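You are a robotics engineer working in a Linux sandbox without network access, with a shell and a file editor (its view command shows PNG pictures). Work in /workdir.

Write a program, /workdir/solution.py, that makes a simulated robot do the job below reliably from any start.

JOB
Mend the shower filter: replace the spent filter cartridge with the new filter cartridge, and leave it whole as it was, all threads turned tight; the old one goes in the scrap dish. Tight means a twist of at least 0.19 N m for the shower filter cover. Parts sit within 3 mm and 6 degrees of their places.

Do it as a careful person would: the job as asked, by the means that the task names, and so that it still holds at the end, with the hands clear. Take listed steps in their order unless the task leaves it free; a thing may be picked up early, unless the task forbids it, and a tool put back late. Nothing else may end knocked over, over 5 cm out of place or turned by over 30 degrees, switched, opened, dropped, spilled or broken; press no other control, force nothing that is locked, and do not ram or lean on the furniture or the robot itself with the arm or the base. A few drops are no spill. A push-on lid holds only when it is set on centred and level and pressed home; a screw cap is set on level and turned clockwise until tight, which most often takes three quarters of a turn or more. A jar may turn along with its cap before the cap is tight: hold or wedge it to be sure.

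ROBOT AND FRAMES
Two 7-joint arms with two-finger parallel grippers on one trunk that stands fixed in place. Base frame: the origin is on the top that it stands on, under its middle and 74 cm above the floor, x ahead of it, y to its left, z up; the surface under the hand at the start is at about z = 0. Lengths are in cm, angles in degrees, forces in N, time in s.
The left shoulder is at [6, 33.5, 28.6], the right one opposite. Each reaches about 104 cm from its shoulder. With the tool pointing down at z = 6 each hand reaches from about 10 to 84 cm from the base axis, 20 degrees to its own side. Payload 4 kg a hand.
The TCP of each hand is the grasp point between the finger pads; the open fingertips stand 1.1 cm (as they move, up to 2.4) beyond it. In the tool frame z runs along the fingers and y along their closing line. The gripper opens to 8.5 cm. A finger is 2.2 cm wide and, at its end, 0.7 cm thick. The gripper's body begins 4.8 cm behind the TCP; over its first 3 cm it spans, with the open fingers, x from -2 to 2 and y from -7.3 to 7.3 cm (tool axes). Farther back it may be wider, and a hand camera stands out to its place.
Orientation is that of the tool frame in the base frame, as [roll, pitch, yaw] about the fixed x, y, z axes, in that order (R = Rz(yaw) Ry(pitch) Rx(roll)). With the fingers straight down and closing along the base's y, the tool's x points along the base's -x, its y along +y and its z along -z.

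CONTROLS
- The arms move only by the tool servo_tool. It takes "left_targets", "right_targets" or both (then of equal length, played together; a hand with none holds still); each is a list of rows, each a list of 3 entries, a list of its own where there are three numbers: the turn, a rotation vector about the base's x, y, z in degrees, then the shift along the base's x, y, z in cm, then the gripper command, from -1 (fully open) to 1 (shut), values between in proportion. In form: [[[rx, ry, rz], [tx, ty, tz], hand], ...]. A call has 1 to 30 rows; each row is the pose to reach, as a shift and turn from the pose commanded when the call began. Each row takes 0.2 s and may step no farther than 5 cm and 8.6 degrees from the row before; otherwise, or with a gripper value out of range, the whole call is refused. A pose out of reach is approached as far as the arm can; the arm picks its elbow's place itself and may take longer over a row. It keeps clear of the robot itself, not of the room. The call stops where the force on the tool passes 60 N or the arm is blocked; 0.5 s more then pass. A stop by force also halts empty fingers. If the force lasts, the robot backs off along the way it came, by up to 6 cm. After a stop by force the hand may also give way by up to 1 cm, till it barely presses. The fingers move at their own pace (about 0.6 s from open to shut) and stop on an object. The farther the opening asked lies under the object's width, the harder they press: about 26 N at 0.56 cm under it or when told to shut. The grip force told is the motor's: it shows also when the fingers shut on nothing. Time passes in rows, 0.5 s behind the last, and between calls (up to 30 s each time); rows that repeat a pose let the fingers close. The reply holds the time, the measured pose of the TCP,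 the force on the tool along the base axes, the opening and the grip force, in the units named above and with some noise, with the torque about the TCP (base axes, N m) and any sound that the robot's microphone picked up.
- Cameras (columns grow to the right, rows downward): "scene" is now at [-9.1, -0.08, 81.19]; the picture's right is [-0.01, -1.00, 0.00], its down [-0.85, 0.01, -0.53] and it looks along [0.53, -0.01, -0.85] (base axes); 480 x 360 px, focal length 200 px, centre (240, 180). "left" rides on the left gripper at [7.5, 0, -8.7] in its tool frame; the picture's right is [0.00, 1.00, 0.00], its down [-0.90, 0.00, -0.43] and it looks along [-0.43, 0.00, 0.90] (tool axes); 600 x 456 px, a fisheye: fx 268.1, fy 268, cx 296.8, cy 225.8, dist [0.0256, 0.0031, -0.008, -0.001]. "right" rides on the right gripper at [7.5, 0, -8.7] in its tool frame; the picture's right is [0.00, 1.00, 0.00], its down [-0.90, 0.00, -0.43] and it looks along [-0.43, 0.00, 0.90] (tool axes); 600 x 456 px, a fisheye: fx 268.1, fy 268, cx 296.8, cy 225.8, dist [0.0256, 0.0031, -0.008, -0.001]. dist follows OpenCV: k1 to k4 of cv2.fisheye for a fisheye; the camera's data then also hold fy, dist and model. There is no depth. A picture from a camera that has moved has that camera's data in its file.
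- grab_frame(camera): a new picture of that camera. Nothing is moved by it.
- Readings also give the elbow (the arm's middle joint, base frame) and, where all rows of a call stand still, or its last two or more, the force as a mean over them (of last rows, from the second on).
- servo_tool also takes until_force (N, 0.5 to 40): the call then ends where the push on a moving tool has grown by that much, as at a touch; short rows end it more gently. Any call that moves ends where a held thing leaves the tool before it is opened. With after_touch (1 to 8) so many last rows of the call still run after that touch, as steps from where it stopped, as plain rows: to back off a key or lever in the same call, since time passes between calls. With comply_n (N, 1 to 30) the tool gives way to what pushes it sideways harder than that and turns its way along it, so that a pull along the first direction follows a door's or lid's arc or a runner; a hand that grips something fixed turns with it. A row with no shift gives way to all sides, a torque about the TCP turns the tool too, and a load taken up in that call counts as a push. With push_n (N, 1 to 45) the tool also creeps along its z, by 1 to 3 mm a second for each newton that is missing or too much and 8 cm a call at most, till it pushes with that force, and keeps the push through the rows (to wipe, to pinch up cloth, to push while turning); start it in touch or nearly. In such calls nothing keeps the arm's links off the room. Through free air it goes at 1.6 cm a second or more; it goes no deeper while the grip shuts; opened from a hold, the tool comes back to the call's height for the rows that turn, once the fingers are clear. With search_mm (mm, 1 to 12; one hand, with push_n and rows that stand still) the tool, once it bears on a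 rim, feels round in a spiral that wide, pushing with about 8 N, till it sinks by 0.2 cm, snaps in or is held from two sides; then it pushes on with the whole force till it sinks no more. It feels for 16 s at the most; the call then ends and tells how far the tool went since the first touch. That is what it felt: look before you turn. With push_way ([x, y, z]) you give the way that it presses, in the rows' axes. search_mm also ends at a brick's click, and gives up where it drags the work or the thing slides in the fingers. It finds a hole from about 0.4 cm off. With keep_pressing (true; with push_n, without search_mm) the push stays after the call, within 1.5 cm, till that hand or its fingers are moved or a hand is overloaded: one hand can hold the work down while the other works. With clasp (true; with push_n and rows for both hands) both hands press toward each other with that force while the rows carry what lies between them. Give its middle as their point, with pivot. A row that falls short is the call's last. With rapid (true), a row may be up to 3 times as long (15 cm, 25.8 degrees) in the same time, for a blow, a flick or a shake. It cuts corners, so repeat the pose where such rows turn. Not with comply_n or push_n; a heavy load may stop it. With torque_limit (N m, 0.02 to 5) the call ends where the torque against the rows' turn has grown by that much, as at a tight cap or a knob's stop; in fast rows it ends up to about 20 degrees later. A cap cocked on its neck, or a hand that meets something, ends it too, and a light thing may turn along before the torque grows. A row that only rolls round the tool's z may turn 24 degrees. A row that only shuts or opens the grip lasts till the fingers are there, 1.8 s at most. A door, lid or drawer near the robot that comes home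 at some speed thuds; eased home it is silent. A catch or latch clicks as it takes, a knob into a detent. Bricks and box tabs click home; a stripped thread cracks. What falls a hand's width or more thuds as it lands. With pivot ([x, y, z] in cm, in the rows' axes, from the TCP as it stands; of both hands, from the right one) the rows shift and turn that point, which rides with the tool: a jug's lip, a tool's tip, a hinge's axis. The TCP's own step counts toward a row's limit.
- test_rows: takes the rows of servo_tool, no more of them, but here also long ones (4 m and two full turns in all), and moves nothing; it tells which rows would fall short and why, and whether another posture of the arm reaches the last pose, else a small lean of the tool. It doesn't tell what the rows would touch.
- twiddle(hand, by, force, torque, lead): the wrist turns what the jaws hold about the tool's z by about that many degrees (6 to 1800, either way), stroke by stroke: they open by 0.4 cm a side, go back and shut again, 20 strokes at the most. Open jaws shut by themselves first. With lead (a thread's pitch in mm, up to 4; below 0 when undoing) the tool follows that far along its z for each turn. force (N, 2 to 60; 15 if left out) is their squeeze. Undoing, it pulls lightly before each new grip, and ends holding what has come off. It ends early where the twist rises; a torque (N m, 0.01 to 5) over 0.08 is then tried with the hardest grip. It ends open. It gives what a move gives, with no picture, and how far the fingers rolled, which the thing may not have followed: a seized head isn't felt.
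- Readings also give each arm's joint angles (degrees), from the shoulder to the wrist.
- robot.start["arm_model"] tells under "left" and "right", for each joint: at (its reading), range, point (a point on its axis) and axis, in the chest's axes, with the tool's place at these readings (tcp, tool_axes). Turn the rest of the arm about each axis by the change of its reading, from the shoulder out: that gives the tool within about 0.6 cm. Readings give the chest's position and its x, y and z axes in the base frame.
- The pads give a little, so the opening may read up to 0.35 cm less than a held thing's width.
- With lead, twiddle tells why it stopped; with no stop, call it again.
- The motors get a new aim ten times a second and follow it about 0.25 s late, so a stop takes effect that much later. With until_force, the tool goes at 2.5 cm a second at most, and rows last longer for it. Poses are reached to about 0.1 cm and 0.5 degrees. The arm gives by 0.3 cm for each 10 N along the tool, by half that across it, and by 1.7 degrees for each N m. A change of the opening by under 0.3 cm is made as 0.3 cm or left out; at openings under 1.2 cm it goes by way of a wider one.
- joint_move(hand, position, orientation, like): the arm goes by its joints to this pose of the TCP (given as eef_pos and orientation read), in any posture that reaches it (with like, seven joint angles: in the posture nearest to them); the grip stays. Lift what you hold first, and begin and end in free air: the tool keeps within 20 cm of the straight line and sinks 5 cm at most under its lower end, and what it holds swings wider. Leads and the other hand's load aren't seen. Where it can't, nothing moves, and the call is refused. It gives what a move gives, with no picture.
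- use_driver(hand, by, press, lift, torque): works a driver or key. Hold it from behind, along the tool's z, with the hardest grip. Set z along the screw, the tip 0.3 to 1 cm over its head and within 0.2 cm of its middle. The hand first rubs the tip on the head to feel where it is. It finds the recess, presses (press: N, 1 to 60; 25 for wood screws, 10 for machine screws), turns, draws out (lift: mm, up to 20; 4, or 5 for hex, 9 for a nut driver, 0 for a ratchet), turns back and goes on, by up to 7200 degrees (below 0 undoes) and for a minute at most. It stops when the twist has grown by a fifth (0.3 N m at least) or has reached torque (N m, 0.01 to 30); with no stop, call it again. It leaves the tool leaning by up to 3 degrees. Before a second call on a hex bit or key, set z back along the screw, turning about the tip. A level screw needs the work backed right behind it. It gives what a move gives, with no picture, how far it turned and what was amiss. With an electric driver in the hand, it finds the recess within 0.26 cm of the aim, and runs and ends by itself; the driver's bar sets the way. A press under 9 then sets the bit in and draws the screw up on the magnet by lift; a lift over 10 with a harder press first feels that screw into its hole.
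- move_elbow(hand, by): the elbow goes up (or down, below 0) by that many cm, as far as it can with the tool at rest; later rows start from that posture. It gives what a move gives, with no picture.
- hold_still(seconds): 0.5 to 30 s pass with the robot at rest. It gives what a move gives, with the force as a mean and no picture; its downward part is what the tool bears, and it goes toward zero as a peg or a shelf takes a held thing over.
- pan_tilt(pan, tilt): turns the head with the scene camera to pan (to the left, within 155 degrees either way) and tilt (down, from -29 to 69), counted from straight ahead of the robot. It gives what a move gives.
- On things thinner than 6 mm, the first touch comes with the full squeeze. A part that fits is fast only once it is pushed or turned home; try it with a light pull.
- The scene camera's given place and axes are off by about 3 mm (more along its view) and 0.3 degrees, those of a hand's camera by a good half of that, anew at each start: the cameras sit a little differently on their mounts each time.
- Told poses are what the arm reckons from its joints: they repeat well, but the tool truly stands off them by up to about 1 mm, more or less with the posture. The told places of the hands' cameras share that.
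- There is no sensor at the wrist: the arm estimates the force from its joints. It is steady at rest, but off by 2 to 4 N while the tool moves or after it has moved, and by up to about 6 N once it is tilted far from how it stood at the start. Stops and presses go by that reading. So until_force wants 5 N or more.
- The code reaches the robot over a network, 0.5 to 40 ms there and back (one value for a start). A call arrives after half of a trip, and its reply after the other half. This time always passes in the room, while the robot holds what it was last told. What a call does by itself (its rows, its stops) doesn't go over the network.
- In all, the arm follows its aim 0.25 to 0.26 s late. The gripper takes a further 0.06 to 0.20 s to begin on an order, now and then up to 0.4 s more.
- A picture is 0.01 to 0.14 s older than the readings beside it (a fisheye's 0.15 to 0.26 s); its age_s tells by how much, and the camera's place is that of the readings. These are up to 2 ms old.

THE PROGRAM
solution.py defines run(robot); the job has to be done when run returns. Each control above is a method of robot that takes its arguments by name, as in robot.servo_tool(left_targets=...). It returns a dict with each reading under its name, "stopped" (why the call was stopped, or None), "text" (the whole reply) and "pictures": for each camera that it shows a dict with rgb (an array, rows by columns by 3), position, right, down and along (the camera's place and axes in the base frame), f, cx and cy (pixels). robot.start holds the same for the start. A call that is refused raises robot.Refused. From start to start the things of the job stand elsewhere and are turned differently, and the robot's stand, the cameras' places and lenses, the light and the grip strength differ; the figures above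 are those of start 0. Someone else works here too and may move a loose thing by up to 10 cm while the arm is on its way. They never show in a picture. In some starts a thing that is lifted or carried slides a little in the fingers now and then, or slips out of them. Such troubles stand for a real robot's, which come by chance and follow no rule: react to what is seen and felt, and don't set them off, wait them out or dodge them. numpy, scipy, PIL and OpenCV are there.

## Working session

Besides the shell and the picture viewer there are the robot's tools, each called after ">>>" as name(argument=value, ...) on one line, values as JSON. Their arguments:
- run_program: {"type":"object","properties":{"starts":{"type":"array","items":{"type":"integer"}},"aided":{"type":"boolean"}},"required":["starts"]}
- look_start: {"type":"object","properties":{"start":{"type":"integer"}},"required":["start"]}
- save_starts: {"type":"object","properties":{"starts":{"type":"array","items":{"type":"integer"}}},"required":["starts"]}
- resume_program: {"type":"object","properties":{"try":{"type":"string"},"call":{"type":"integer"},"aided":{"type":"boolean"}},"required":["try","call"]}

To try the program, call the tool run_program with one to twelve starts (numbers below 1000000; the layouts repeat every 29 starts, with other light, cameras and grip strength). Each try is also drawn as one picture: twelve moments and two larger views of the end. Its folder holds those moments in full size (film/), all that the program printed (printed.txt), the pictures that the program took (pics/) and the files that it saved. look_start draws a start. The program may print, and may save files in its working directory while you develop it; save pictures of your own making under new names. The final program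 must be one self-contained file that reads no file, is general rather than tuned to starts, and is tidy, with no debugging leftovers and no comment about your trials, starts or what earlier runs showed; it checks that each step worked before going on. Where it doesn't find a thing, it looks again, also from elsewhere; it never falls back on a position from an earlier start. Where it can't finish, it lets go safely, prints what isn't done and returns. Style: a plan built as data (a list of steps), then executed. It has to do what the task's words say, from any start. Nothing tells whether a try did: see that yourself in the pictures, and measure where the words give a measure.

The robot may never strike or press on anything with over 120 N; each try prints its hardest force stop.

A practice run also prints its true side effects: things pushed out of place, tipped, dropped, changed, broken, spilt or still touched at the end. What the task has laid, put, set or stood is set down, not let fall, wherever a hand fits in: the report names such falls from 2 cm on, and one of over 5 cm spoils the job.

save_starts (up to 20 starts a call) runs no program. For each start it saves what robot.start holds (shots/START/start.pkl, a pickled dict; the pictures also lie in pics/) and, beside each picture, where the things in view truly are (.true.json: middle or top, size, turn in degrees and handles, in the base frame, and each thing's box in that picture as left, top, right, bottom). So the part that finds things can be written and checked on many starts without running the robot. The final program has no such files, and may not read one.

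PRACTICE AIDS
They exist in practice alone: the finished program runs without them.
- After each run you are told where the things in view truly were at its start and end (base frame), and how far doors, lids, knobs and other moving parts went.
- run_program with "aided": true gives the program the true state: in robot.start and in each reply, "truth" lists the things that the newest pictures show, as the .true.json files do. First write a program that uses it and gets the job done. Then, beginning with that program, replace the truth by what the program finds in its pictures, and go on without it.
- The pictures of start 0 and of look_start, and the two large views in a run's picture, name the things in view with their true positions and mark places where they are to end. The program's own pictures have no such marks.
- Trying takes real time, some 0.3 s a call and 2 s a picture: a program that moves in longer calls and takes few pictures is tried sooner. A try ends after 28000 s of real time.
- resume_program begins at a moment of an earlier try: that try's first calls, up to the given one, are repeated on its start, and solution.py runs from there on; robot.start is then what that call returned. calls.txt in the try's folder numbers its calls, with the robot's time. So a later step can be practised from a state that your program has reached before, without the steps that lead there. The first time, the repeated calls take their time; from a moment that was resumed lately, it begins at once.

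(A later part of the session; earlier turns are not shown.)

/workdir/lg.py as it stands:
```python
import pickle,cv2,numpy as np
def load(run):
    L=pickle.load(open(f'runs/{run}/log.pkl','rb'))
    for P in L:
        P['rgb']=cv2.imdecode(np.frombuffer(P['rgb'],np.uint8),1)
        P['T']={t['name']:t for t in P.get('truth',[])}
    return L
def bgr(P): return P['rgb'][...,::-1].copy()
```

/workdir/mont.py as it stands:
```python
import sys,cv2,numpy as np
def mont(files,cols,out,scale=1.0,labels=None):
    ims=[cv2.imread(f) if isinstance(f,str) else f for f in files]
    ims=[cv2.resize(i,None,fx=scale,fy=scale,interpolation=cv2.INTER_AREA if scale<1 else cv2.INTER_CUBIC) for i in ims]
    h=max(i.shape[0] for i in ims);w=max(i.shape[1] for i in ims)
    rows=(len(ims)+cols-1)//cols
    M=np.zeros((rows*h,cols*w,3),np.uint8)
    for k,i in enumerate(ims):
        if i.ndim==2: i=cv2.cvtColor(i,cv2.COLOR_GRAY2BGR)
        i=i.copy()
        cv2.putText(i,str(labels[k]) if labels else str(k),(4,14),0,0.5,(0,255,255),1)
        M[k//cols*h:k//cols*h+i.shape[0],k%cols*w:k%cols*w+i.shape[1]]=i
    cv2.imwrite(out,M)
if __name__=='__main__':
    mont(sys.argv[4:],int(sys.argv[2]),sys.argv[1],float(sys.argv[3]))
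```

View /workdir/runs/036_start14/film.png

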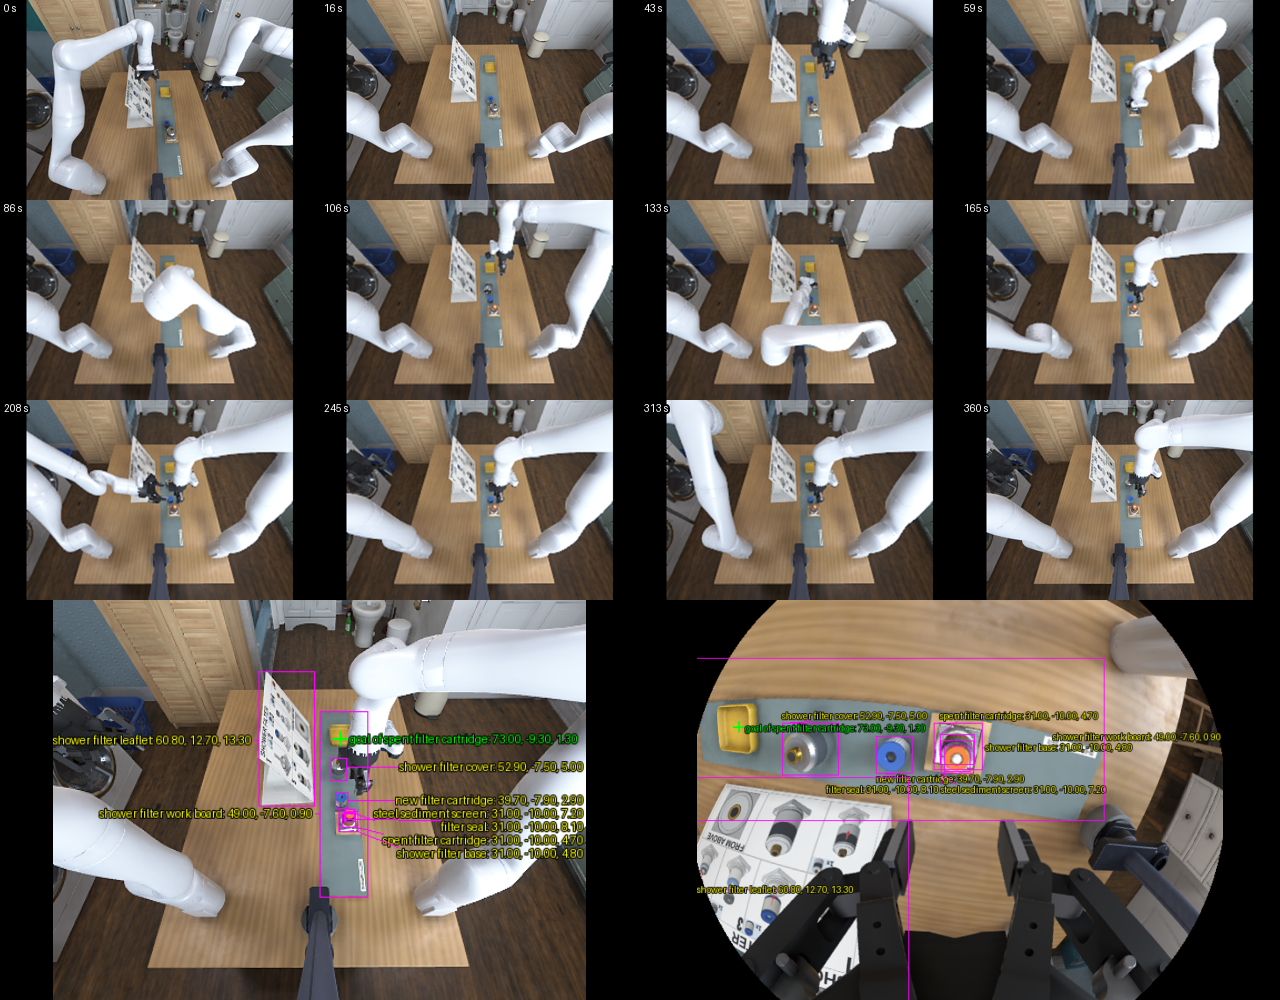

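```bash
cd /workdir; cat dev/roles.py dev/vw.py; for r in runs/*_start14 runs/*_start22 runs/*_start23 runs/*_start28 runs/*_start25; do echo $r $(grep -h hold_base $r/trace.txt 2>/dev/null | head -1); done
```

```text
import sys; sys.path.insert(0,'/workdir')
for f in ('a_base','b_hand','c_vision','d_room','e_job'): exec(open(f'/workdir/src/{f}.py').read())
import pickle
np.set_printoptions(suppress=True,precision=1,linewidth=200)
class R: start=pickle.load(open('/workdir/shots/0/start.pkl','rb'))
for x,y,a in [(41.4,-2.5,135),(36.4,4.6,45),(43.5,4.6,45),(37.5,-1,90),(22.5,1,-90),(27.5,6,-90),(42.5,-6,90),(49,-7.5,0),(44,-12.5,0),(44,7.5,0),(45,-2,180),(38,-5,-45),(38,5,-135)]:
    j=Job(R); m=np.array([x,y,0.]); b=j.bench=Bench(m,a,m+24*level(a)-1.8*level(a+90),[h.shoulder for h in j.hands])
    out=[]
    for w,h in (j.hands,j.hands[::-1]):
        post, dish = (norm((point - w.shoulder)[:2]) for point in (b.post, b.dish))
        hs,c=j.hold_stance(h)
        out.append('%s post %.0f dish %.0f awk %.1f crowd %.1f hd %.0f'%(w.side,post,dish,3 * max(0, 33 - post) + 3 * max(0, post - 62) + max(0, 26 - dish) + max(0, dish - 66)+ post / 50,c,hs[3]))
    print((x,y,a),out)
import sys; sys.path.insert(0,'/workdir')
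for f in ('a_base','b_hand','c_vision','d_room'): exec(open(f'/workdir/src/{f}.py').read())
from lg import load,bgr
from mont import mont
import glob,pickle,json,time
np.set_printoptions(suppress=True,precision=3,linewidth=200)
NAMES={COVER:'shower filter cover',SEAL:'filter seal',SCREEN:'steel sediment screen',SPENT:'spent filter cartridge',NEW:'new filter cartridge'}
PART={p.name:p for p in NAMES}
def draw(im,view,outline,centre,axis,scale=1,origin=(0,0),col=(0,0,255)):
    a,b=across(axis)
    for r,h,_ in outline:
        if r==0: continue
        px=view.project(centre+h*axis+r*(level(np.arange(0,360,12.))[:,:2]@np.array([a,b])))
        for q in (px-origin+0.5)*scale-0.5: cv2.circle(im,(int(q[0]*8),int(q[1]*8)),6,col,-1,cv2.LINE_AA,3)
def zoom(view,shapes,w=60,size=330,at=None):
    c=view.project(shapes[0][1] if at is None else at); o=np.round(c).astype(int)-w
    im=cv2.getRectSubPix(view.picture['rgb'][...,::-1].copy(),(2*w,2*w),(float(o[0]+w-0.5),float(o[1]+w-0.5)))
    im=cv2.resize(im,(size,size),interpolation=cv2.INTER_CUBIC)
    for s in shapes: draw(im,view,*s,scale=size/2/w,origin=o)
    return im
def bench_of(L):
    T={}
    for P in L[::-1]: T.update(P['T'])
    g=lambda n:at_height(T[n]['centre'],0)
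    B=Bench(g('shower filter work board'),T['shower filter work board']['yaw'],g('scrap dish'),[np.array([6,33.5,28.6]),np.array([6,-33.5,28.6])]); B.post=g('shower filter base'); return B
runs/029_start14
runs/031_start14 153.1 #21 hold_base<pull_off [ 31.17 -9.3 3.9 -100. -64.01 11.29] J [-20. 98. -68. 123. -42. -13. 149.]
runs/032_start14
runs/033_start14 429.5 #125 hold_base<pull_off [ 31.18 -10.52 3.9 100. 64.01 11.29] J [132. -80. 135. 131. -27. 18. 148.]
runs/036_start14
runs/013_start22
runs/015_start22
runs/024_start22
runs/025_start22
runs/029_start23
runs/032_start28 120.6 #11 hold_base<pull_off [ 26.06 -15.68 3.9 100. 64.01 11.29] J [-53. 77. -38. 134. -31. 23. 160.]
runs/033_start25
runs/034_start25
runs/035_start25
runs/036_start25 155.9 #13 hold_base<pull_off [ 26.19 -15.65 3.9 100. 64.01 11.29] J [-52. 76. -37. 134. -33. 23. 162.]
```

```bash
cd /workdir; grep -v find_dish runs/036_start25/trace.txt | cut -c1-280 | sed -n '/pull the spent cartridge off/,$p' | head -70
```

```text
== pull the spent cartridge off and put it in the dish 252.3
   254.3 #28 find_loose<refresh sediment screen n1 [ 15.16 -12.74   1.35] tilt 0 dir 0 s 0.79 err [ 0.06 -0.14 -0.05] tilt 0
   257.6 #28 travel<pull_off J [ 101.   46.   66.   82.  -42.   79. -134.]
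   269.1 #28 hold_base<pull_off [ 26.3  -15.63   3.9  100.    64.01  11.29] J [-55.  79. -41. 134. -22.  21. 151.]
   270.4 #29 find_post<see_post spent cartridge [ 26.24 -14.77] 0.72 err [ 0.14 -0.07 -4.8 ] tilt 0
   275.9 #29 close_on<pull_off spent cartridge gap 4.13 force 23 at [ 26.24 -14.77   7.61 100.     0.     0.  ]
   282.4 #29 close_on<pull_off spent cartridge gap 4.08 force 23 at [ 26.24 -14.77   8.23 100.     0.     0.  ]
   289.1 #30 find_held<see_held spent cartridge free [0.01 0.   1.57] pitch 3 s 0.75 was [ 0.01 -0.    1.57] true (array([ 0.13, -0.03,  1.58]), 0)
   296.3 #30 stand_by<release_base right J [-89.   9. -50.  87.   6.  88. 129.]
!! DROP spent cartridge travel [ 65.97  -9.06  10.09 -69.46   3.38  -1.95]
!! 306.4 pull the spent cartridge off and put it in the dish: the spent cartridge slipped out of the fingers
   308.0 #31 go<move left ok False p [65.67 -8.87 12.21] F [-0.1 -0.3  0.4] J [ 37.  77.  27.   2. -24.  99.  34.]  []
   310.2 #32 find_loose<search spent cartridge n1 [69.23 -0.06  2.1 ] tilt 90 dir 58 s 0.52 err [0.23 0.14 0.  ] tilt 90
   315.3 #33 find_loose<search spent cartridge n2 [69.08 -0.22  2.1 ] tilt 90 dir 59 s 0.47 err [ 0.08 -0.02  0.  ] tilt 90
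   315.3 #33 find_loose<search spent cartridge n1 [109.85  11.77   2.1 ] tilt 90 dir 118 s 0.26 err [40.85 11.97  0.  ] tilt 90
   318.2 #34 find_loose<search spent cartridge n1 [ 60.83 -12.63   2.9 ] tilt 0 dir 0 s 0.20 err [ -8.17 -12.43   0.8 ] tilt 90
   322.3 #35 find_loose<search spent cartridge n1 [112.87  12.09   2.1 ] tilt 90 dir 116 s 0.23 err [43.87 12.29  0.  ] tilt 90
   328.6 #36 find_loose<search spent cartridge n1 [46.57 -7.49  2.9 ] tilt 0 dir 0 s 0.25 err [-22.43  -7.29   0.8 ] tilt 90
   335.4 #37 find_loose<search spent cartridge n1 [67.36 -3.03  1.84] tilt 33 dir 100 s 0.39 err [-1.64 -2.83 -0.26] tilt 90
   338.3 #38 find_loose<search spent cartridge n1 [104.29 -36.59   1.8 ] tilt 39 dir -0 s 0.41 err [ 35.29 -36.39  -0.3 ] tilt 90
   341.1 #39 find_loose<search spent cartridge n1 [  4.45 -46.11   2.08] tilt 73 dir -92 s 0.46 err [-64.55 -45.91  -0.02] tilt 90
   344.9 #39 go<move left ok False p [ 14.01 -40.62  31.42] F [ 0.4  0.6 -0.5] J [ 90.  52.  30.  29. -28.  83. -67.]  []
   344.9 #40 find_loose<search spent cartridge n2 [  4.06 -46.19   2.1 ] tilt 90 dir 94 s 0.26 err [-64.94 -45.99   0.  ] tilt 90
   344.9 #40 find_loose<search spent cartridge n1 [ 74.04 -45.92   2.72] tilt 70 dir -88 s 0.41 err [  5.04 -45.72   0.62] tilt 90
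   346.6 #40 go<move left ok False p [ 13.94 -40.25  31.65] F [0.4 1.3 0. ] J [ 90.  51.  30.  30. -28.  82. -66.]  []
   346.6 #41 find_loose<search spent cartridge n1 [ 15.57 -14.93   2.9 ] tilt 0 dir 0 s 0.39 err [-53.43 -14.73   0.8 ] tilt 90
   347.7 #41 go<move left ok False p [ 13.94 -40.17  31.62] F [-0.6  1.6 -0.5] J [ 90.  51.  30.  31. -28.  82. -66.]  []
   347.7 #42 find_loose<search spent cartridge n1 [ 15.56 -14.91   2.9 ] tilt 0 dir 0 s 0.39 err [-53.44 -14.71   0.8 ] tilt 90
   348.8 #42 go<move left ok False p [ 13.96 -40.17  31.62] F [-0.5  1.5 -0.8] J [ 90.  51.  30.  31. -28.  82. -66.]  []
   348.8 #43 find_loose<search spent cartridge n1 [ 15.59 -14.92   2.9 ] tilt 0 dir 0 s 0.39 err [-53.41 -14.72   0.8 ] tilt 90
   353.6 #44 find_loose<refresh spent cartridge n1 [69.01 -0.23  2.1 ] tilt 90 dir 59 s 0.46 err [ 0.01 -0.03  0.  ] tilt 90
   353.6 #44 find_loose<sight spent cartridge n1 [69.01 -0.24  2.1 ] tilt 90 dir 59 s 0.46 err [ 0.01 -0.04  0.  ] tilt 90
   355.5 #45 find_loose<refresh spent cartridge n1 [69.01 -0.17  2.1 ] tilt 90 dir 59 s 0.48 err [0.01 0.03 0.  ] tilt 90
   355.5 #45 find_loose<sight spent cartridge n1 [69.04 -0.19  2.1 ] tilt 90 dir 59 s 0.48 err [0.04 0.01 0.  ] tilt 90
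   355.5 #45 plan_grasp<grasp spent cartridge [  68.89   -0.44    3.18 -121.32   12.81   -7.8 ] cost 24.6
   355.5 #45 plan_grasp<grasp spent cartridge [  68.89   -0.44    3.18 -121.32   12.81   -7.8 ] cost 24.6
   361.7 #46 find_loose<sight spent cartridge n2 [69.08 -0.23  2.1 ] tilt 90 dir 59 s 0.56 err [ 0.08 -0.03  0.  ] tilt 90
!! 367.1 pull the spent cartridge off and put it in the dish: the fingers met something at the spent cartridge
   MOVED shower filter leaflet [45.4, 10.4, 13.3] [45.2, 12.6, 13.3] 0
   372.7 #47 find_loose<refresh spent cartridge n1 [69.08 -0.23  2.1 ] tilt 90 dir 60 s 0.44 err [ 0.08 -0.03  0.  ] tilt 90
   372.7 #47 find_loose<sight spent cartridge n1 [69.08 -0.23  2.1 ] tilt 90 dir 60 s 0.44 err [ 0.08 -0.03  0.  ] tilt 90
   374.5 #48 find_loose<refresh spent cartridge n1 [69.07 -0.25  2.1 ] tilt 90 dir 59 s 0.44 err [ 0.07 -0.05  0.  ] tilt 90
   374.5 #48 find_loose<sight spent cartridge n1 [69.08 -0.25  2.1 ] tilt 90 dir 59 s 0.44 err [ 0.08 -0.05  0.  ] tilt 90
   374.5 #48 plan_grasp<grasp spent cartridge [  68.93   -0.49    3.18 -120.92   12.87   -7.71] cost 25.0
   374.5 #48 plan_grasp<grasp spent cartridge [  68.93   -0.49    3.18 -120.92   12.87   -7.71] cost 25.0
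   380.6 #49 find_loose<sight spent cartridge n2 [69.11 -0.27  2.1 ] tilt 90 dir 60 s 0.51 err [ 0.11 -0.07  0.  ] tilt 90
   387.8 #49 close_on<grasp spent cartridge gap 4.03 force 23 at [  69.     -0.45    3.12 -120.43   12.93   -7.6 ]
   387.8 #50 find_held<see_held spent cartridge free [0.01 0.   1.15] pitch 75 s 0.52 was [-0.08  0.    1.12] true (array([-0.05,  0.03,  1.11]), 90)
   389.3 #51 find_held<see_held spent cartridge free [0.02 0.   1.13] pitch 75 s 0.59 was [0.01 0.   1.15] true (array([0.02, 0.  , 1.09]), 90)
   389.3 #51 free_spot<pick_up [18.04 -9.01] 15
   391.7 #51 go<move left ok False p [68.86 -0.52 16.93] F [ 0.8 -0.2 -0.8] J [ 35.  74.  35.   2. -19. 104.  90.]  []
!! 391.7 pull the spent cartridge off and put it in the dish: the working hand did not get where it was sent
   391.7 #51 free_spot<pick_up [18.04 -9.01] 15
   393.0 #51 go<move left ok False p [68.73 -0.41 18.08] F [-0.8  0.5  0.7] J [ 35.  74.  35.   1. -19. 105.  91.]  []
!! 393.0 pull the spent cartridge off and put it in the dish: the working hand did not get where it was sent
   393.0 #51 free_spot<pick_up [18.04 -9.01] 15
   394.5 #51 go<move left ok False p [68.57 -0.34 19.35] F [ 0.8 -0.9 -0.9] J [ 35.  73.  35.   1. -19. 106.  91.]  []
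!! 394.5 pull the spent cartridge off and put it in the dish: the working hand did not get where it was sent
   394.5 #51 free_spot<pick_up [18.04 -9.01] 15
   403.4 #51 go<move left ok False p [22.83 -8.26  7.62] F [-0.2  0.5  0.5] J [ 101.   63.   -1.   93.   56.   81. -142.]  []
!! 403.4 pull the spent cartridge off and put it in the dish: the working hand did not get where it was sent
   403.4 #51 free_spot<pick_up [18.04 -9.01] 15
   411.6 #51 feel_down<set_down True over 0.61
   414.4 #52 find_loose<sight spent cartridge n1 [17.85 -9.08  2.9 ] tilt 0 dir 0 s 0.79 err [-0.05  0.02  0.  ] tilt 0
   416.2 #52 go<move left ok False p [ 11.69 -10.74  19.69] F [-0.2  1.1 -1. ] J [  99.   62.  -28.   80.   63.  117. -158.]  []
   416.2 #53 find_loose<refresh new cartridge n1 [ 42.91 -10.69   2.9 ] tilt 0 dir 0 s 0.82 err [0.11 0.21 0.  ] tilt 0
   416.2 #53 find_loose<refresh cover n1 [ 55.62 -11.86   5.  ] tilt 0 dir 0 s 0.50 err [0.02 0.24 0.  ] tilt 0
   416.2 #53 find_loose<refresh seal n1 [ 37.54 -15.77   1.35] tilt 0 dir 0 s 0.74 err [ 0.04  0.13 -0.05] tilt 180
   418.8 #53 go<move left ok False p [ 11.68 -10.75  19.65] F [-0.3  1.2 -0.9] J [ 100.   62.  -28.   80.   63.  117. -158.]  []
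   418.8 #54 find_loose<search spent cartridge n1 [ 56.03 -16.78   3.  ] tilt 90 dir -9 s 0.25 err [38.13 -7.68  0.1 ] tilt 0
```

View /workdir/runs/036_start25/film.png

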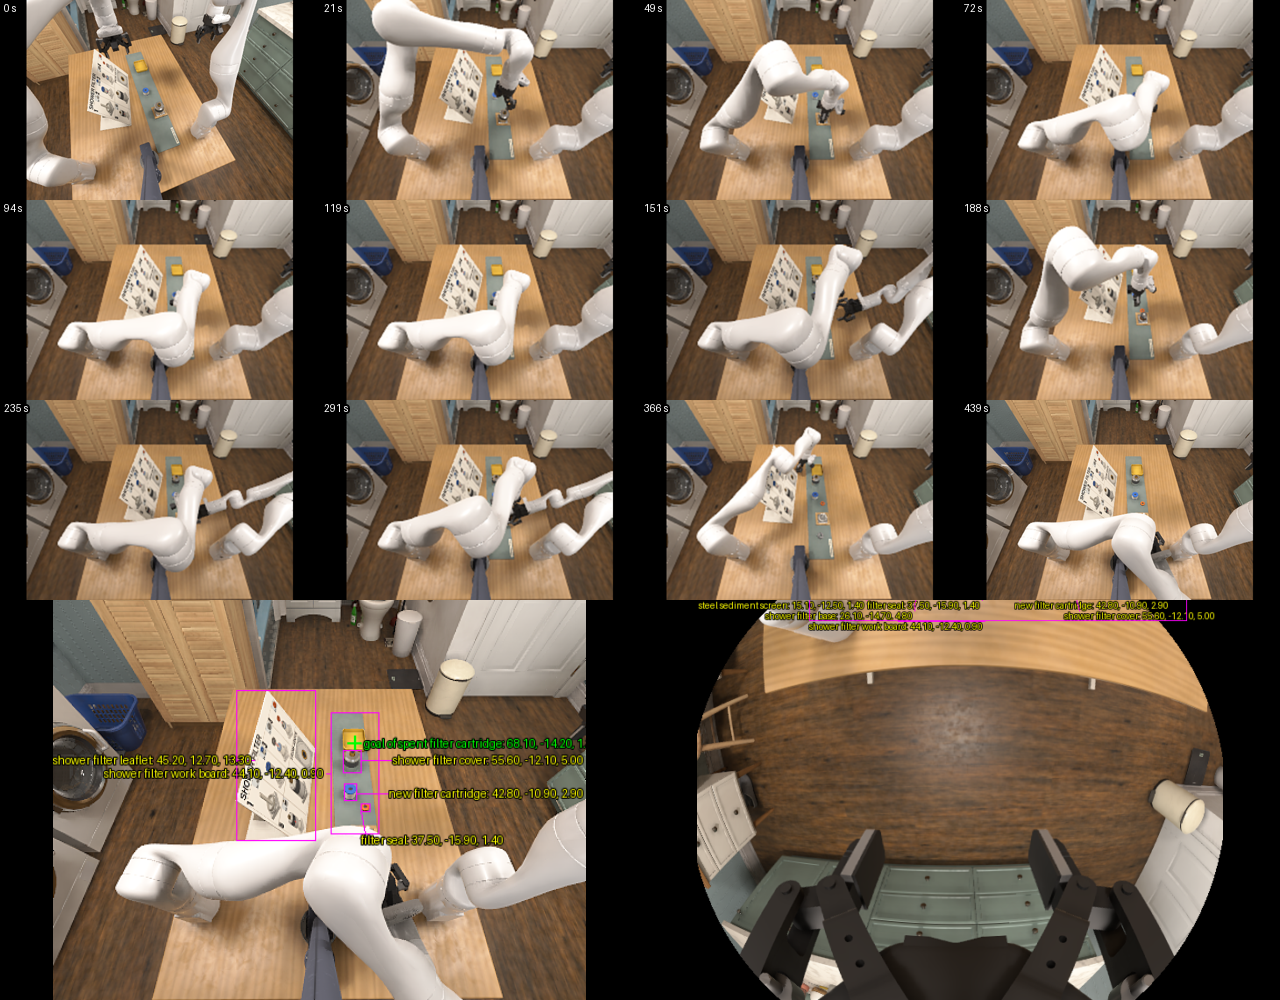

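```bash
cd /workdir; grep -v find_dish runs/036_start18/trace.txt | cut -c1-250 | sed -n '/== put the seal back/,$p' | head -48; echo ......; grep -v find_dish runs/036_start11/trace.txt | cut -c1-250 | sed -n '/== put the seal back/,$p' | head -70
```

```text
== put the seal back 472.6
   475.0 #55 find_loose<refresh seal n1 [45.09 -1.54  1.35] tilt 0 dir 0 s 0.93 err [-0.01 -0.14 -0.05] tilt 0
   475.0 #55 find_loose<sight seal n1 [45.09 -1.54  1.35] tilt 0 dir 0 s 0.93 err [-0.01 -0.14 -0.05] tilt 0
   476.9 #56 find_loose<sight seal n2 [45.08 -1.52  1.35] tilt 0 dir 0 s 0.83 err [-0.02 -0.12 -0.05] tilt 0
   483.1 #56 go<reach right ok False p [45.07 -1.49  3.67] F [-3.8  1.9 14.5] J [  35.   45.   -6.   94.    6.   42. -119.]  []
!! 483.1 put the seal back: the right hand did not get where it was sent
   484.9 #56 go<move right ok False p [43.45  4.13 14.28] F [ 0.8 -0.5  0.9] J [  40.   38.   -7.   84.    6.   58. -124.]  []
   MOVED filter seal [45.1, -1.4, 1.4] [43.5, -4.1, 1.4] 0
   484.9 #57 find_loose<refresh seal n1 [43.49 -4.22  1.35] tilt 0 dir 0 s 0.93 err [-0.01 -0.12 -0.05] tilt 0
   484.9 #57 find_loose<sight seal n1 [43.49 -4.21  1.35] tilt 0 dir 0 s 0.93 err [-0.01 -0.11 -0.05] tilt 0
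   486.9 #58 find_loose<sight seal n2 [43.49 -4.2   1.35] tilt 0 dir 0 s 0.83 err [-0.01 -0.1  -0.05] tilt 0
   492.9 #58 close_on<grasp seal gap 2.72 force 12 at [ 43.49  -4.2    3.4  -74.81  -0.     0.  ]
   492.9 #59 find_held<seen_offset seal x [-0.02 -0.    2.05] pitch 0 s 0.58 was [-0.01  0.    2.05] true (array([-0.08, -0.07,  2.  ]), 0)
   494.4 #60 find_held<seen_offset seal x [-0.02 -0.    2.05] pitch 0 s 0.57 was [-0.01  0.    2.05] true (array([-0.09, -0.06,  2.02]), 0)
   497.0 #61 find_held<seen_offset seal x [-0.02 -0.    2.05] pitch 0 s 0.55 was [-0.01  0.    2.05] true (array([-0.03,  0.06,  2.07]), 0)
   497.0 #61 find_post<see_post sediment screen [ 55.52 -13.57] 0.82 err [-0.18  0.03 -4.8 ] tilt 0
   498.8 #62 find_held<seen_offset seal x [-0.03 -0.    2.05] pitch 0 s 0.62 was [-0.01  0.    2.05] true (array([-0.04, -0.01,  1.98]), 0)
   504.1 #62 feel_down<put_on True over 0.80
   508.4 #62 push_down<put_on over 0.02
   515.5 #62 feel_down<press_home True over 0.01
   519.4 #62 push_down<press_home over 0.45
   521.2 #63 find_post<see_post seal [ 55.59 -13.61] 0.83 err [-0.11 -0.01 -4.8 ] tilt 0
== screw the cover on tight 521.2
   522.8 #64 find_loose<refresh cover n1 [ 64.04 -22.83   5.  ] tilt 0 dir 0 s 0.78 err [-0.16  0.07  0.  ] tilt 0
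   522.8 #64 find_loose<sight cover n1 [ 64.04 -22.83   5.  ] tilt 0 dir 0 s 0.78 err [-0.16  0.07  0.  ] tilt 0
   526.1 #65 find_loose<sight cover n2 [ 64.04 -22.83   5.  ] tilt 0 dir 0 s 0.74 err [-0.16  0.07  0.  ] tilt 0
   534.5 #65 close_on<grasp cover gap 5.76 force 33 at [ 64.04 -22.83   5.54 -74.81  -0.     0.  ]
   534.5 #66 find_held<seen_offset cover x [0.02 0.   0.5 ] pitch 0 s 0.53 was [ 0.03 -0.    0.5 ] true (array([0.08, 0.01, 0.5 ]), 0)
   536.0 #67 find_held<seen_offset cover x [0.02 0.   0.5 ] pitch 0 s 0.52 was [ 0.03 -0.    0.5 ] true (array([ 0.07, -0.  ,  0.55]), 0)
!! DROP cover travel [ 61.16 -18.68  15.18 -74.81 -30.34  -8.24]
   539.3 #67 go<grip right ok True p [ 61.18 -18.66  15.2 ] F [0.5 0.6 1.7] J [  35.   48.    9.   70.   25.   72. -113.]  ['heard: thud']
   541.4 #67 go<grip right ok True p [ 61.17 -18.66  15.19] F [0.4 0.5 1.7] J [  35.   48.    9.   70.   25.   72. -113.]  ['heard: thud, thud']
!! 541.4 screw the cover on tight: the cover slipped out of the fingers
   544.0 #68 find_post<recover cover [ 55.94 -14.26] 0.13 err [ 0.34 -0.66 -4.8 ] tilt 0
   544.0 #68 find_post<recover seal [ 55.64 -13.65] 0.88 err [ 0.04 -0.05 -4.8 ] tilt 0
   548.2 #69 find_loose<search cover n1 [20.72 -5.14  3.7 ] tilt 137 dir 147 s 0.41 err [-40.88 -62.84  74.8 ] tilt 90
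   557.1 #70 find_loose<search cover n2 [21.22 -5.47  3.7 ] tilt 137 dir 143 s 0.24 err [-40.38 -63.17  74.8 ] tilt 90
   557.1 #70 find_loose<search cover n1 [ 56.17 -11.31   4.6 ] tilt 137 dir 92 s 0.37 err [ -5.43 -69.01  75.7 ] tilt 90
   564.8 #71 find_loose<search cover n2 [ 53.38 -13.72   4.6 ] tilt 137 dir -179 s 0.27 err [ -8.22 -71.42  75.7 ] tilt 90
   567.5 #72 find_loose<search cover n1 [ 53.45 -13.68   4.6 ] tilt 137 dir 179 s 0.40 err [ -8.15 -71.38  75.7 ] tilt 90
   572.4 #73 find_loose<search cover n2 [ 55.31 -11.16   4.6 ] tilt 137 dir 87 s 0.28 err [ -6.29 -68.86  75.7 ] tilt 90
   572.4 #73 find_loose<search cover n1 [ 67.31 -24.24   3.8 ] tilt 90 dir 43 s 0.31 err [  5.71 -81.94  74.9 ] tilt 90
   579.4 #74 find_loose<search cover n1 [ 51.34 -19.01   3.8 ] tilt 90 dir 46 s 0.33 err [-10.26 -76.71  74.9 ] tilt 90
   585.1 #75 find_loose<search cover n1 [ 57.36 -14.22   4.6 ] tilt 137 dir 118 s 0.36 err [ -4.24 -71.92  75.7 ] tilt 90
   590.8 #76 find_loose<search cover n2 [ 57.59 -17.84   3.8 ] tilt 90 dir 113 s 0.30 err [ -4.01 -75.54  74.9 ] tilt 90
   590.8 #76 find_loose<search cover n1 [ 57.79 -16.78   4.83] tilt 88 dir 101 s 0.49 err [ -3.81 -74.48  75.93] tilt 90
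   595.9 #77 find_loose<search cover n2 [ 57.69 -17.86   3.8 ] tilt 90 dir 113 s 0.28 err [ -3.91 -75.56  74.9 ] tilt 90
   602.5 #78 find_loose<search cover n1 [ 52.88 -15.91   4.6 ] tilt 137 dir 134 s 0.36 err [ -8.72 -73.61  75.7 ] tilt 90
......
== put the seal back 361.4
   362.9 #38 find_loose<refresh seal n1 [ 64.42 -22.99   1.35] tilt 0 dir 0 s 0.80 err [ 0.02 -0.09 -0.05] tilt 0
   362.9 #38 find_loose<sight seal n1 [ 64.42 -22.99   1.35] tilt 0 dir 0 s 0.80 err [ 0.02 -0.09 -0.05] tilt 0
   364.9 #39 find_loose<sight seal n2 [ 64.43 -23.     1.35] tilt 0 dir 0 s 0.82 err [ 0.03 -0.1  -0.05] tilt 0
!! 372.5 put the seal back: the fingers did not close on the seal
   MOVED filter seal [64.4, -22.9, 1.4] [65.9, -25.7, 1.4] 0
   374.0 #40 find_loose<refresh seal n1 [ 65.92 -25.72   1.35] tilt 0 dir 0 s 0.80 err [ 0.02 -0.02 -0.05] tilt 0
   374.0 #40 find_loose<sight seal n1 [ 65.92 -25.72   1.35] tilt 0 dir 0 s 0.80 err [ 0.02 -0.02 -0.05] tilt 0
   376.1 #41 find_loose<sight seal n2 [ 65.94 -25.75   1.35] tilt 0 dir 0 s 0.82 err [ 0.04 -0.05 -0.05] tilt 0
   381.5 #41 close_on<grasp seal gap 2.75 force 11 at [ 65.94 -25.75   3.4  -59.96  -0.     0.  ]
   381.5 #42 find_held<seen_offset seal x [0.05 0.   2.08] pitch 0 s 0.68 was [ 0.01 -0.    2.08] true (array([-0.06,  0.  ,  2.03]), 0)
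   383.0 #43 find_held<seen_offset seal x [0.08 0.   2.08] pitch 0 s 0.66 was [ 0.01 -0.    2.08] true (array([-0.05, -0.  ,  2.1 ]), 0)
   386.2 #44 find_held<seen_offset seal x [0.06 0.   2.08] pitch 0 s 0.66 was [ 0.01 -0.    2.08] true (array([-0.06, -0.03,  2.12]), 0)
   386.2 #44 find_post<see_post sediment screen [ 56.01 -13.7 ] 0.82 err [ 0.11 -0.1  -4.8 ] tilt 0
   387.9 #45 find_held<seen_offset seal x [0.07 0.   2.08] pitch 0 s 0.64 was [ 0.01 -0.    2.08] true (array([-0.11, -0.03,  2.05]), 0)
   392.5 #45 feel_down<put_on True over 0.63
   397.2 #45 push_down<put_on over -0.17
   403.1 #45 feel_down<press_home True over 0.15
   407.8 #45 go<push_down right ok False p [ 56.03 -13.73  10.9 ] F [ 0.  -0.1  1.8] J [ 17.  42.  -6.  84.   5.  54. -84.] stopped in row 1 (right hand): the held thing left the tool; the commanded pose is now the measured one []
   407.8 #45 push_down<press_home over 0.47
   409.6 #46 find_post<see_post seal [ 56.03 -13.74] 0.86 err [ 0.13 -0.14 -4.8 ] tilt 0
== screw the cover on tight 409.6
   411.6 #47 find_loose<refresh cover n1 [45.04 -6.25  5.  ] tilt 0 dir 0 s 0.74 err [ 0.04 -0.05  0.  ] tilt 0
   411.6 #47 find_loose<sight cover n1 [45.04 -6.25  5.  ] tilt 0 dir 0 s 0.74 err [ 0.04 -0.05  0.  ] tilt 0
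   414.7 #48 find_loose<sight cover n2 [45.03 -6.25  5.  ] tilt 0 dir 0 s 0.73 err [ 0.03 -0.05  0.  ] tilt 0
   424.6 #48 close_on<grasp cover gap 5.71 force 31 at [ 45.01  -6.23   5.57 -59.96   0.     0.  ]
   424.6 #49 find_held<seen_offset cover x [0.03 0.   0.6 ] pitch -0 s 0.63 was [ 0.04 -0.    0.6 ] true (array([-0.1 , -0.06,  0.6 ]), 0)
   426.1 #50 find_held<seen_offset cover x [0.  0.  0.6] pitch -0 s 0.67 was [ 0.04 -0.    0.6 ] true (array([-0.08, -0.02,  0.6 ]), 0)
!! DROP cover travel [ 50.88  -8.41  13.93 -59.96 -18.44 -10.66]
!! 431.3 screw the cover on tight: the cover slipped out of the fingers
   433.7 #51 find_post<recover cover [ 56.08 -14.8 ] 0.22 err [ 0.18 -1.2  -4.8 ] tilt 0
   433.7 #51 find_post<recover seal [ 55.98 -13.74] 0.86 err [ 0.08 -0.14 -4.8 ] tilt 0
   437.9 #52 find_loose<search cover n1 [45.98 -7.86  3.8 ] tilt 90 dir 156 s 0.62 err [ 0.08 -0.16  0.  ] tilt 90
   443.7 #53 find_loose<search cover n2 [45.97 -7.83  3.8 ] tilt 90 dir 156 s 0.63 err [ 0.07 -0.13  0.  ] tilt 90
   445.9 #54 find_loose<refresh cover n1 [45.94 -7.83  3.8 ] tilt 90 dir 156 s 0.64 err [ 0.04 -0.13  0.  ] tilt 90
   445.9 #54 find_loose<sight cover n1 [45.95 -7.83  3.8 ] tilt 90 dir 156 s 0.64 err [ 0.05 -0.13  0.  ] tilt 90
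   452.1 #55 find_loose<sight cover n2 [45.94 -7.83  3.8 ] tilt 90 dir 156 s 0.60 err [ 0.04 -0.13  0.  ] tilt 90
   460.3 #55 close_on<grasp cover gap 5.80 force 32 at [ 45.55  -7.66   4.53 155.85 -12.28 -27.37]
   460.3 #56 find_held<see_held cover free [-0.01 -0.    0.91] pitch 60 s 0.52 was [-0.01 -0.    0.85] true (array([ 0.03, -0.01,  0.83]), 90)
   461.8 #57 find_held<see_held cover free [-0.01 -0.    0.9 ] pitch 60 s 0.51 was [-0.01 -0.    0.91] true (array([0.05, 0.05, 0.83]), 90)
   461.8 #57 free_spot<pick_up [43.25  0.66] 150
   465.5 #57 go<move right ok True p [44.15  0.24  8.78] F [-0.7 -0.1 -2.9] J [ -3.  84. -65.  57.  13.  90. 110.]  ['the right upper arm leant on something, up to 26 N']
   465.5 #57 travel<set_down J [ -3.  84. -65.  57.  13.  90. 110.]
   468.4 #57 go<feel_down right ok False p [45.21 -0.16  6.72] F [-0.7 -1.2 -3.6] J [ -3.  85. -64.  56.  14.  89. 112.] stopped in row 12 (right hand): the arm was blocked (upper arm on something outside); the commanded pose is no ['the right upper 
   469.3 #57 go<feel_down right ok True p [45.29 -0.15  6.42] F [-0.5 -0.4 -2.9] J [ -3.  85. -64.  56.  15.  89. 112.]  ['the right upper arm leant on something, up to 49 N', 'hardest press of base, trunk or arm so far: 71 N', 'stops so far: 1']
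   471.0 #57 go<feel_down right ok False p [45.96 -0.33  6.18] F [-1.3 -0.5 -2.9] J [ -3.  85. -63.  55.  15.  89. 113.] stopped in row 6 (right hand): the arm was blocked (upper arm on something outside); the commanded pose is now ['the right upper 
   471.9 #57 go<feel_down right ok True p [46.06 -0.34  5.88] F [-1.5 -1.6 -3.7] J [ -3.  85. -63.  55.  15.  88. 114.]  ['the right upper arm leant on something, up to 49 N', 'hardest press of base, trunk or arm so far: 71 N', 'stops so far: 2']
   473.1 #57 go<feel_down right ok False p [46.51 -0.45  6.11] F [-1.3  0.1 -2.8] J [ -3.  85. -63.  54.  15.  89. 114.] stopped in row 3 (right hand): the force on the tool changed by as much as was asked; the commanded pose now l ['the right upper 
   474.0 #57 go<feel_down right ok True p [46.62 -0.49  5.81] F [-0.3 -0.6 -2.3] J [ -3.  85. -63.  54.  16.  88. 114.]  ['the right upper arm leant on something, up to 41 N', 'hardest press of base, trunk or arm so far: 71 N', 'stops so far: 2']
   475.2 #57 go<feel_down right ok False p [47.02 -0.57  6.1 ] F [-0.7  0.3 -2.9] J [ -3.  85. -63.  54.  16.  89. 114.] stopped in row 4 (right hand): the force on the tool changed by as much as was asked; the commanded pose now l ['the right upper 
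   476.1 #57 go<feel_down right ok True p [47.   -0.57  5.83] F [-0.7 -0.3 -2.7] J [ -3.  85. -63.  54.  16.  88. 115.]  ['the right upper arm leant on something, up to 37 N', 'hardest press of base, trunk or arm so far: 71 N', 'stops so far: 2']
   477.3 #57 go<feel_down right ok False p [47.44 -0.67  6.06] F [-1.2 -0.8 -2.1] J [ -3.  85. -63.  53.  16.  89. 115.] stopped in row 3 (right hand): the force on the tool changed by as much as was asked; the commanded pose now l ['the right upper 
   478.2 #57 go<feel_down right ok True p [47.62 -0.7   5.76] F [-0.8 -1.2 -1.4] J [ -3.  85. -63.  53.  16.  89. 115.]  ['the right upper arm leant on something, up to 34 N', 'hardest press of base, trunk or arm so far: 71 N', 'stops so far: 2']
   479.4 #57 go<feel_down right ok False p [47.9  -0.76  6.07] F [-0.7 -0.8 -2.8] J [ -3.  84. -63.  52.  16.  89. 116.] stopped in row 3 (right hand): the force on the tool changed by as much as was asked; the commanded pose now l ['the right upper 
   480.3 #57 go<feel_down right ok True p [48.02 -0.78  5.81] F [-2.   0.  -1.9] J [ -3.  85. -63.  52.  16.  89. 116.]  ['the right upper arm leant on something, up to 32 N', 'hardest press of base, trunk or arm so far: 71 N', 'stops so far: 2']
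   480.3 #57 feel_down<set_down True over 0.35
   481.4 #57 go<grip right ok True p [47.84 -0.64  5.77] F [-0.3  0.6 -1. ] J [ -3.  85. -63.  53.  16.  88. 116.]  ['the right upper arm leant on something, up to 32 N', 'hardest press of base, trunk or arm so far: 71 N', 'stops so far: 2']
   482.9 #57 go<set_down right ok True p [53.56 -4.63 10.49] F [-0.2 -0.2 -2.5] J [ -0.  84. -62.  34.  15. 105. 119.]  ['the right upper arm leant on something, up to 29 N', 'hardest press of base, trunk or arm so far: 71 N', 'stops so far: 2']
   MOVED shower filter leaflet [29.1, -19.1, 13.3] [28.9, -17.8, 13.3] 0
   482.9 #58 find_loose<sight cover n1 [46.22  0.81  4.6 ] tilt 137 dir 143 s 0.30 err [-1.58  1.11 -0.4 ] tilt 0
!! 482.9 screw the cover on tight: the cover did not stay where it was put
   484.4 #58 go<move right ok True p [53.43 -4.5  16.65] F [-1.5 -0.3 -2.9] J [  0.  80. -63.  33.  12. 109. 115.]  ['the right upper arm leant on something, up to 14 N', 'hardest press of base, trunk or arm so far: 71 N', 'stops so far: 2']
   489.5 #58 go<move right ok True p [38.79 -3.56 25.61] F [-0.1 -0.6 -1.5] J [ 19.  24. -32.  90.  13.  69.  -9.]  ['hardest press of base, trunk or arm so far: 71 N', 'stops so far: 2']
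   489.5 #59 find_loose<search cover n1 [47.85 -0.33  5.  ] tilt 0 dir 0 s 0.76 err [ 0.05 -0.03  0.  ] tilt 0
   495.9 #59 go<move right ok True p [43.34 -4.56 14.57] F [-0.5 -1.4  0.3] J [ 19.  34. -28.  96.  19.  54.  -9.]  ['hardest press of base, trunk or arm so far: 71 N', 'stops so far: 2']
   495.9 #60 find_loose<search cover n2 [47.83 -0.35  5.  ] tilt 0 dir 0 s 0.75 err [ 0.03 -0.05  0.  ] tilt 0
   498.0 #60 go<move right ok True p [43.33 -4.56 14.6 ] F [-0.5 -1.4  0.2] J [ 19.  34. -28.  96.  19.  54.  -9.]  ['hardest press of base, trunk or arm so far: 71 N', 'stops so far: 2']
   498.0 #61 find_loose<refresh spent cartridge n1 [26.05 14.88  3.3 ] tilt 0 dir 0 s 0.73 err [ 0.25 -0.32  0.  ] tilt 0
   498.0 #61 find_loose<refresh cover n1 [47.82 -0.36  5.  ] tilt 0 dir 0 s 0.74 err [ 0.02 -0.06  0.  ] tilt 0
   498.0 #61 find_loose<sight cover n1 [47.82 -0.36  5.  ] tilt 0 dir 0 s 0.74 err [ 0.02 -0.06  0.  ] tilt 0
```

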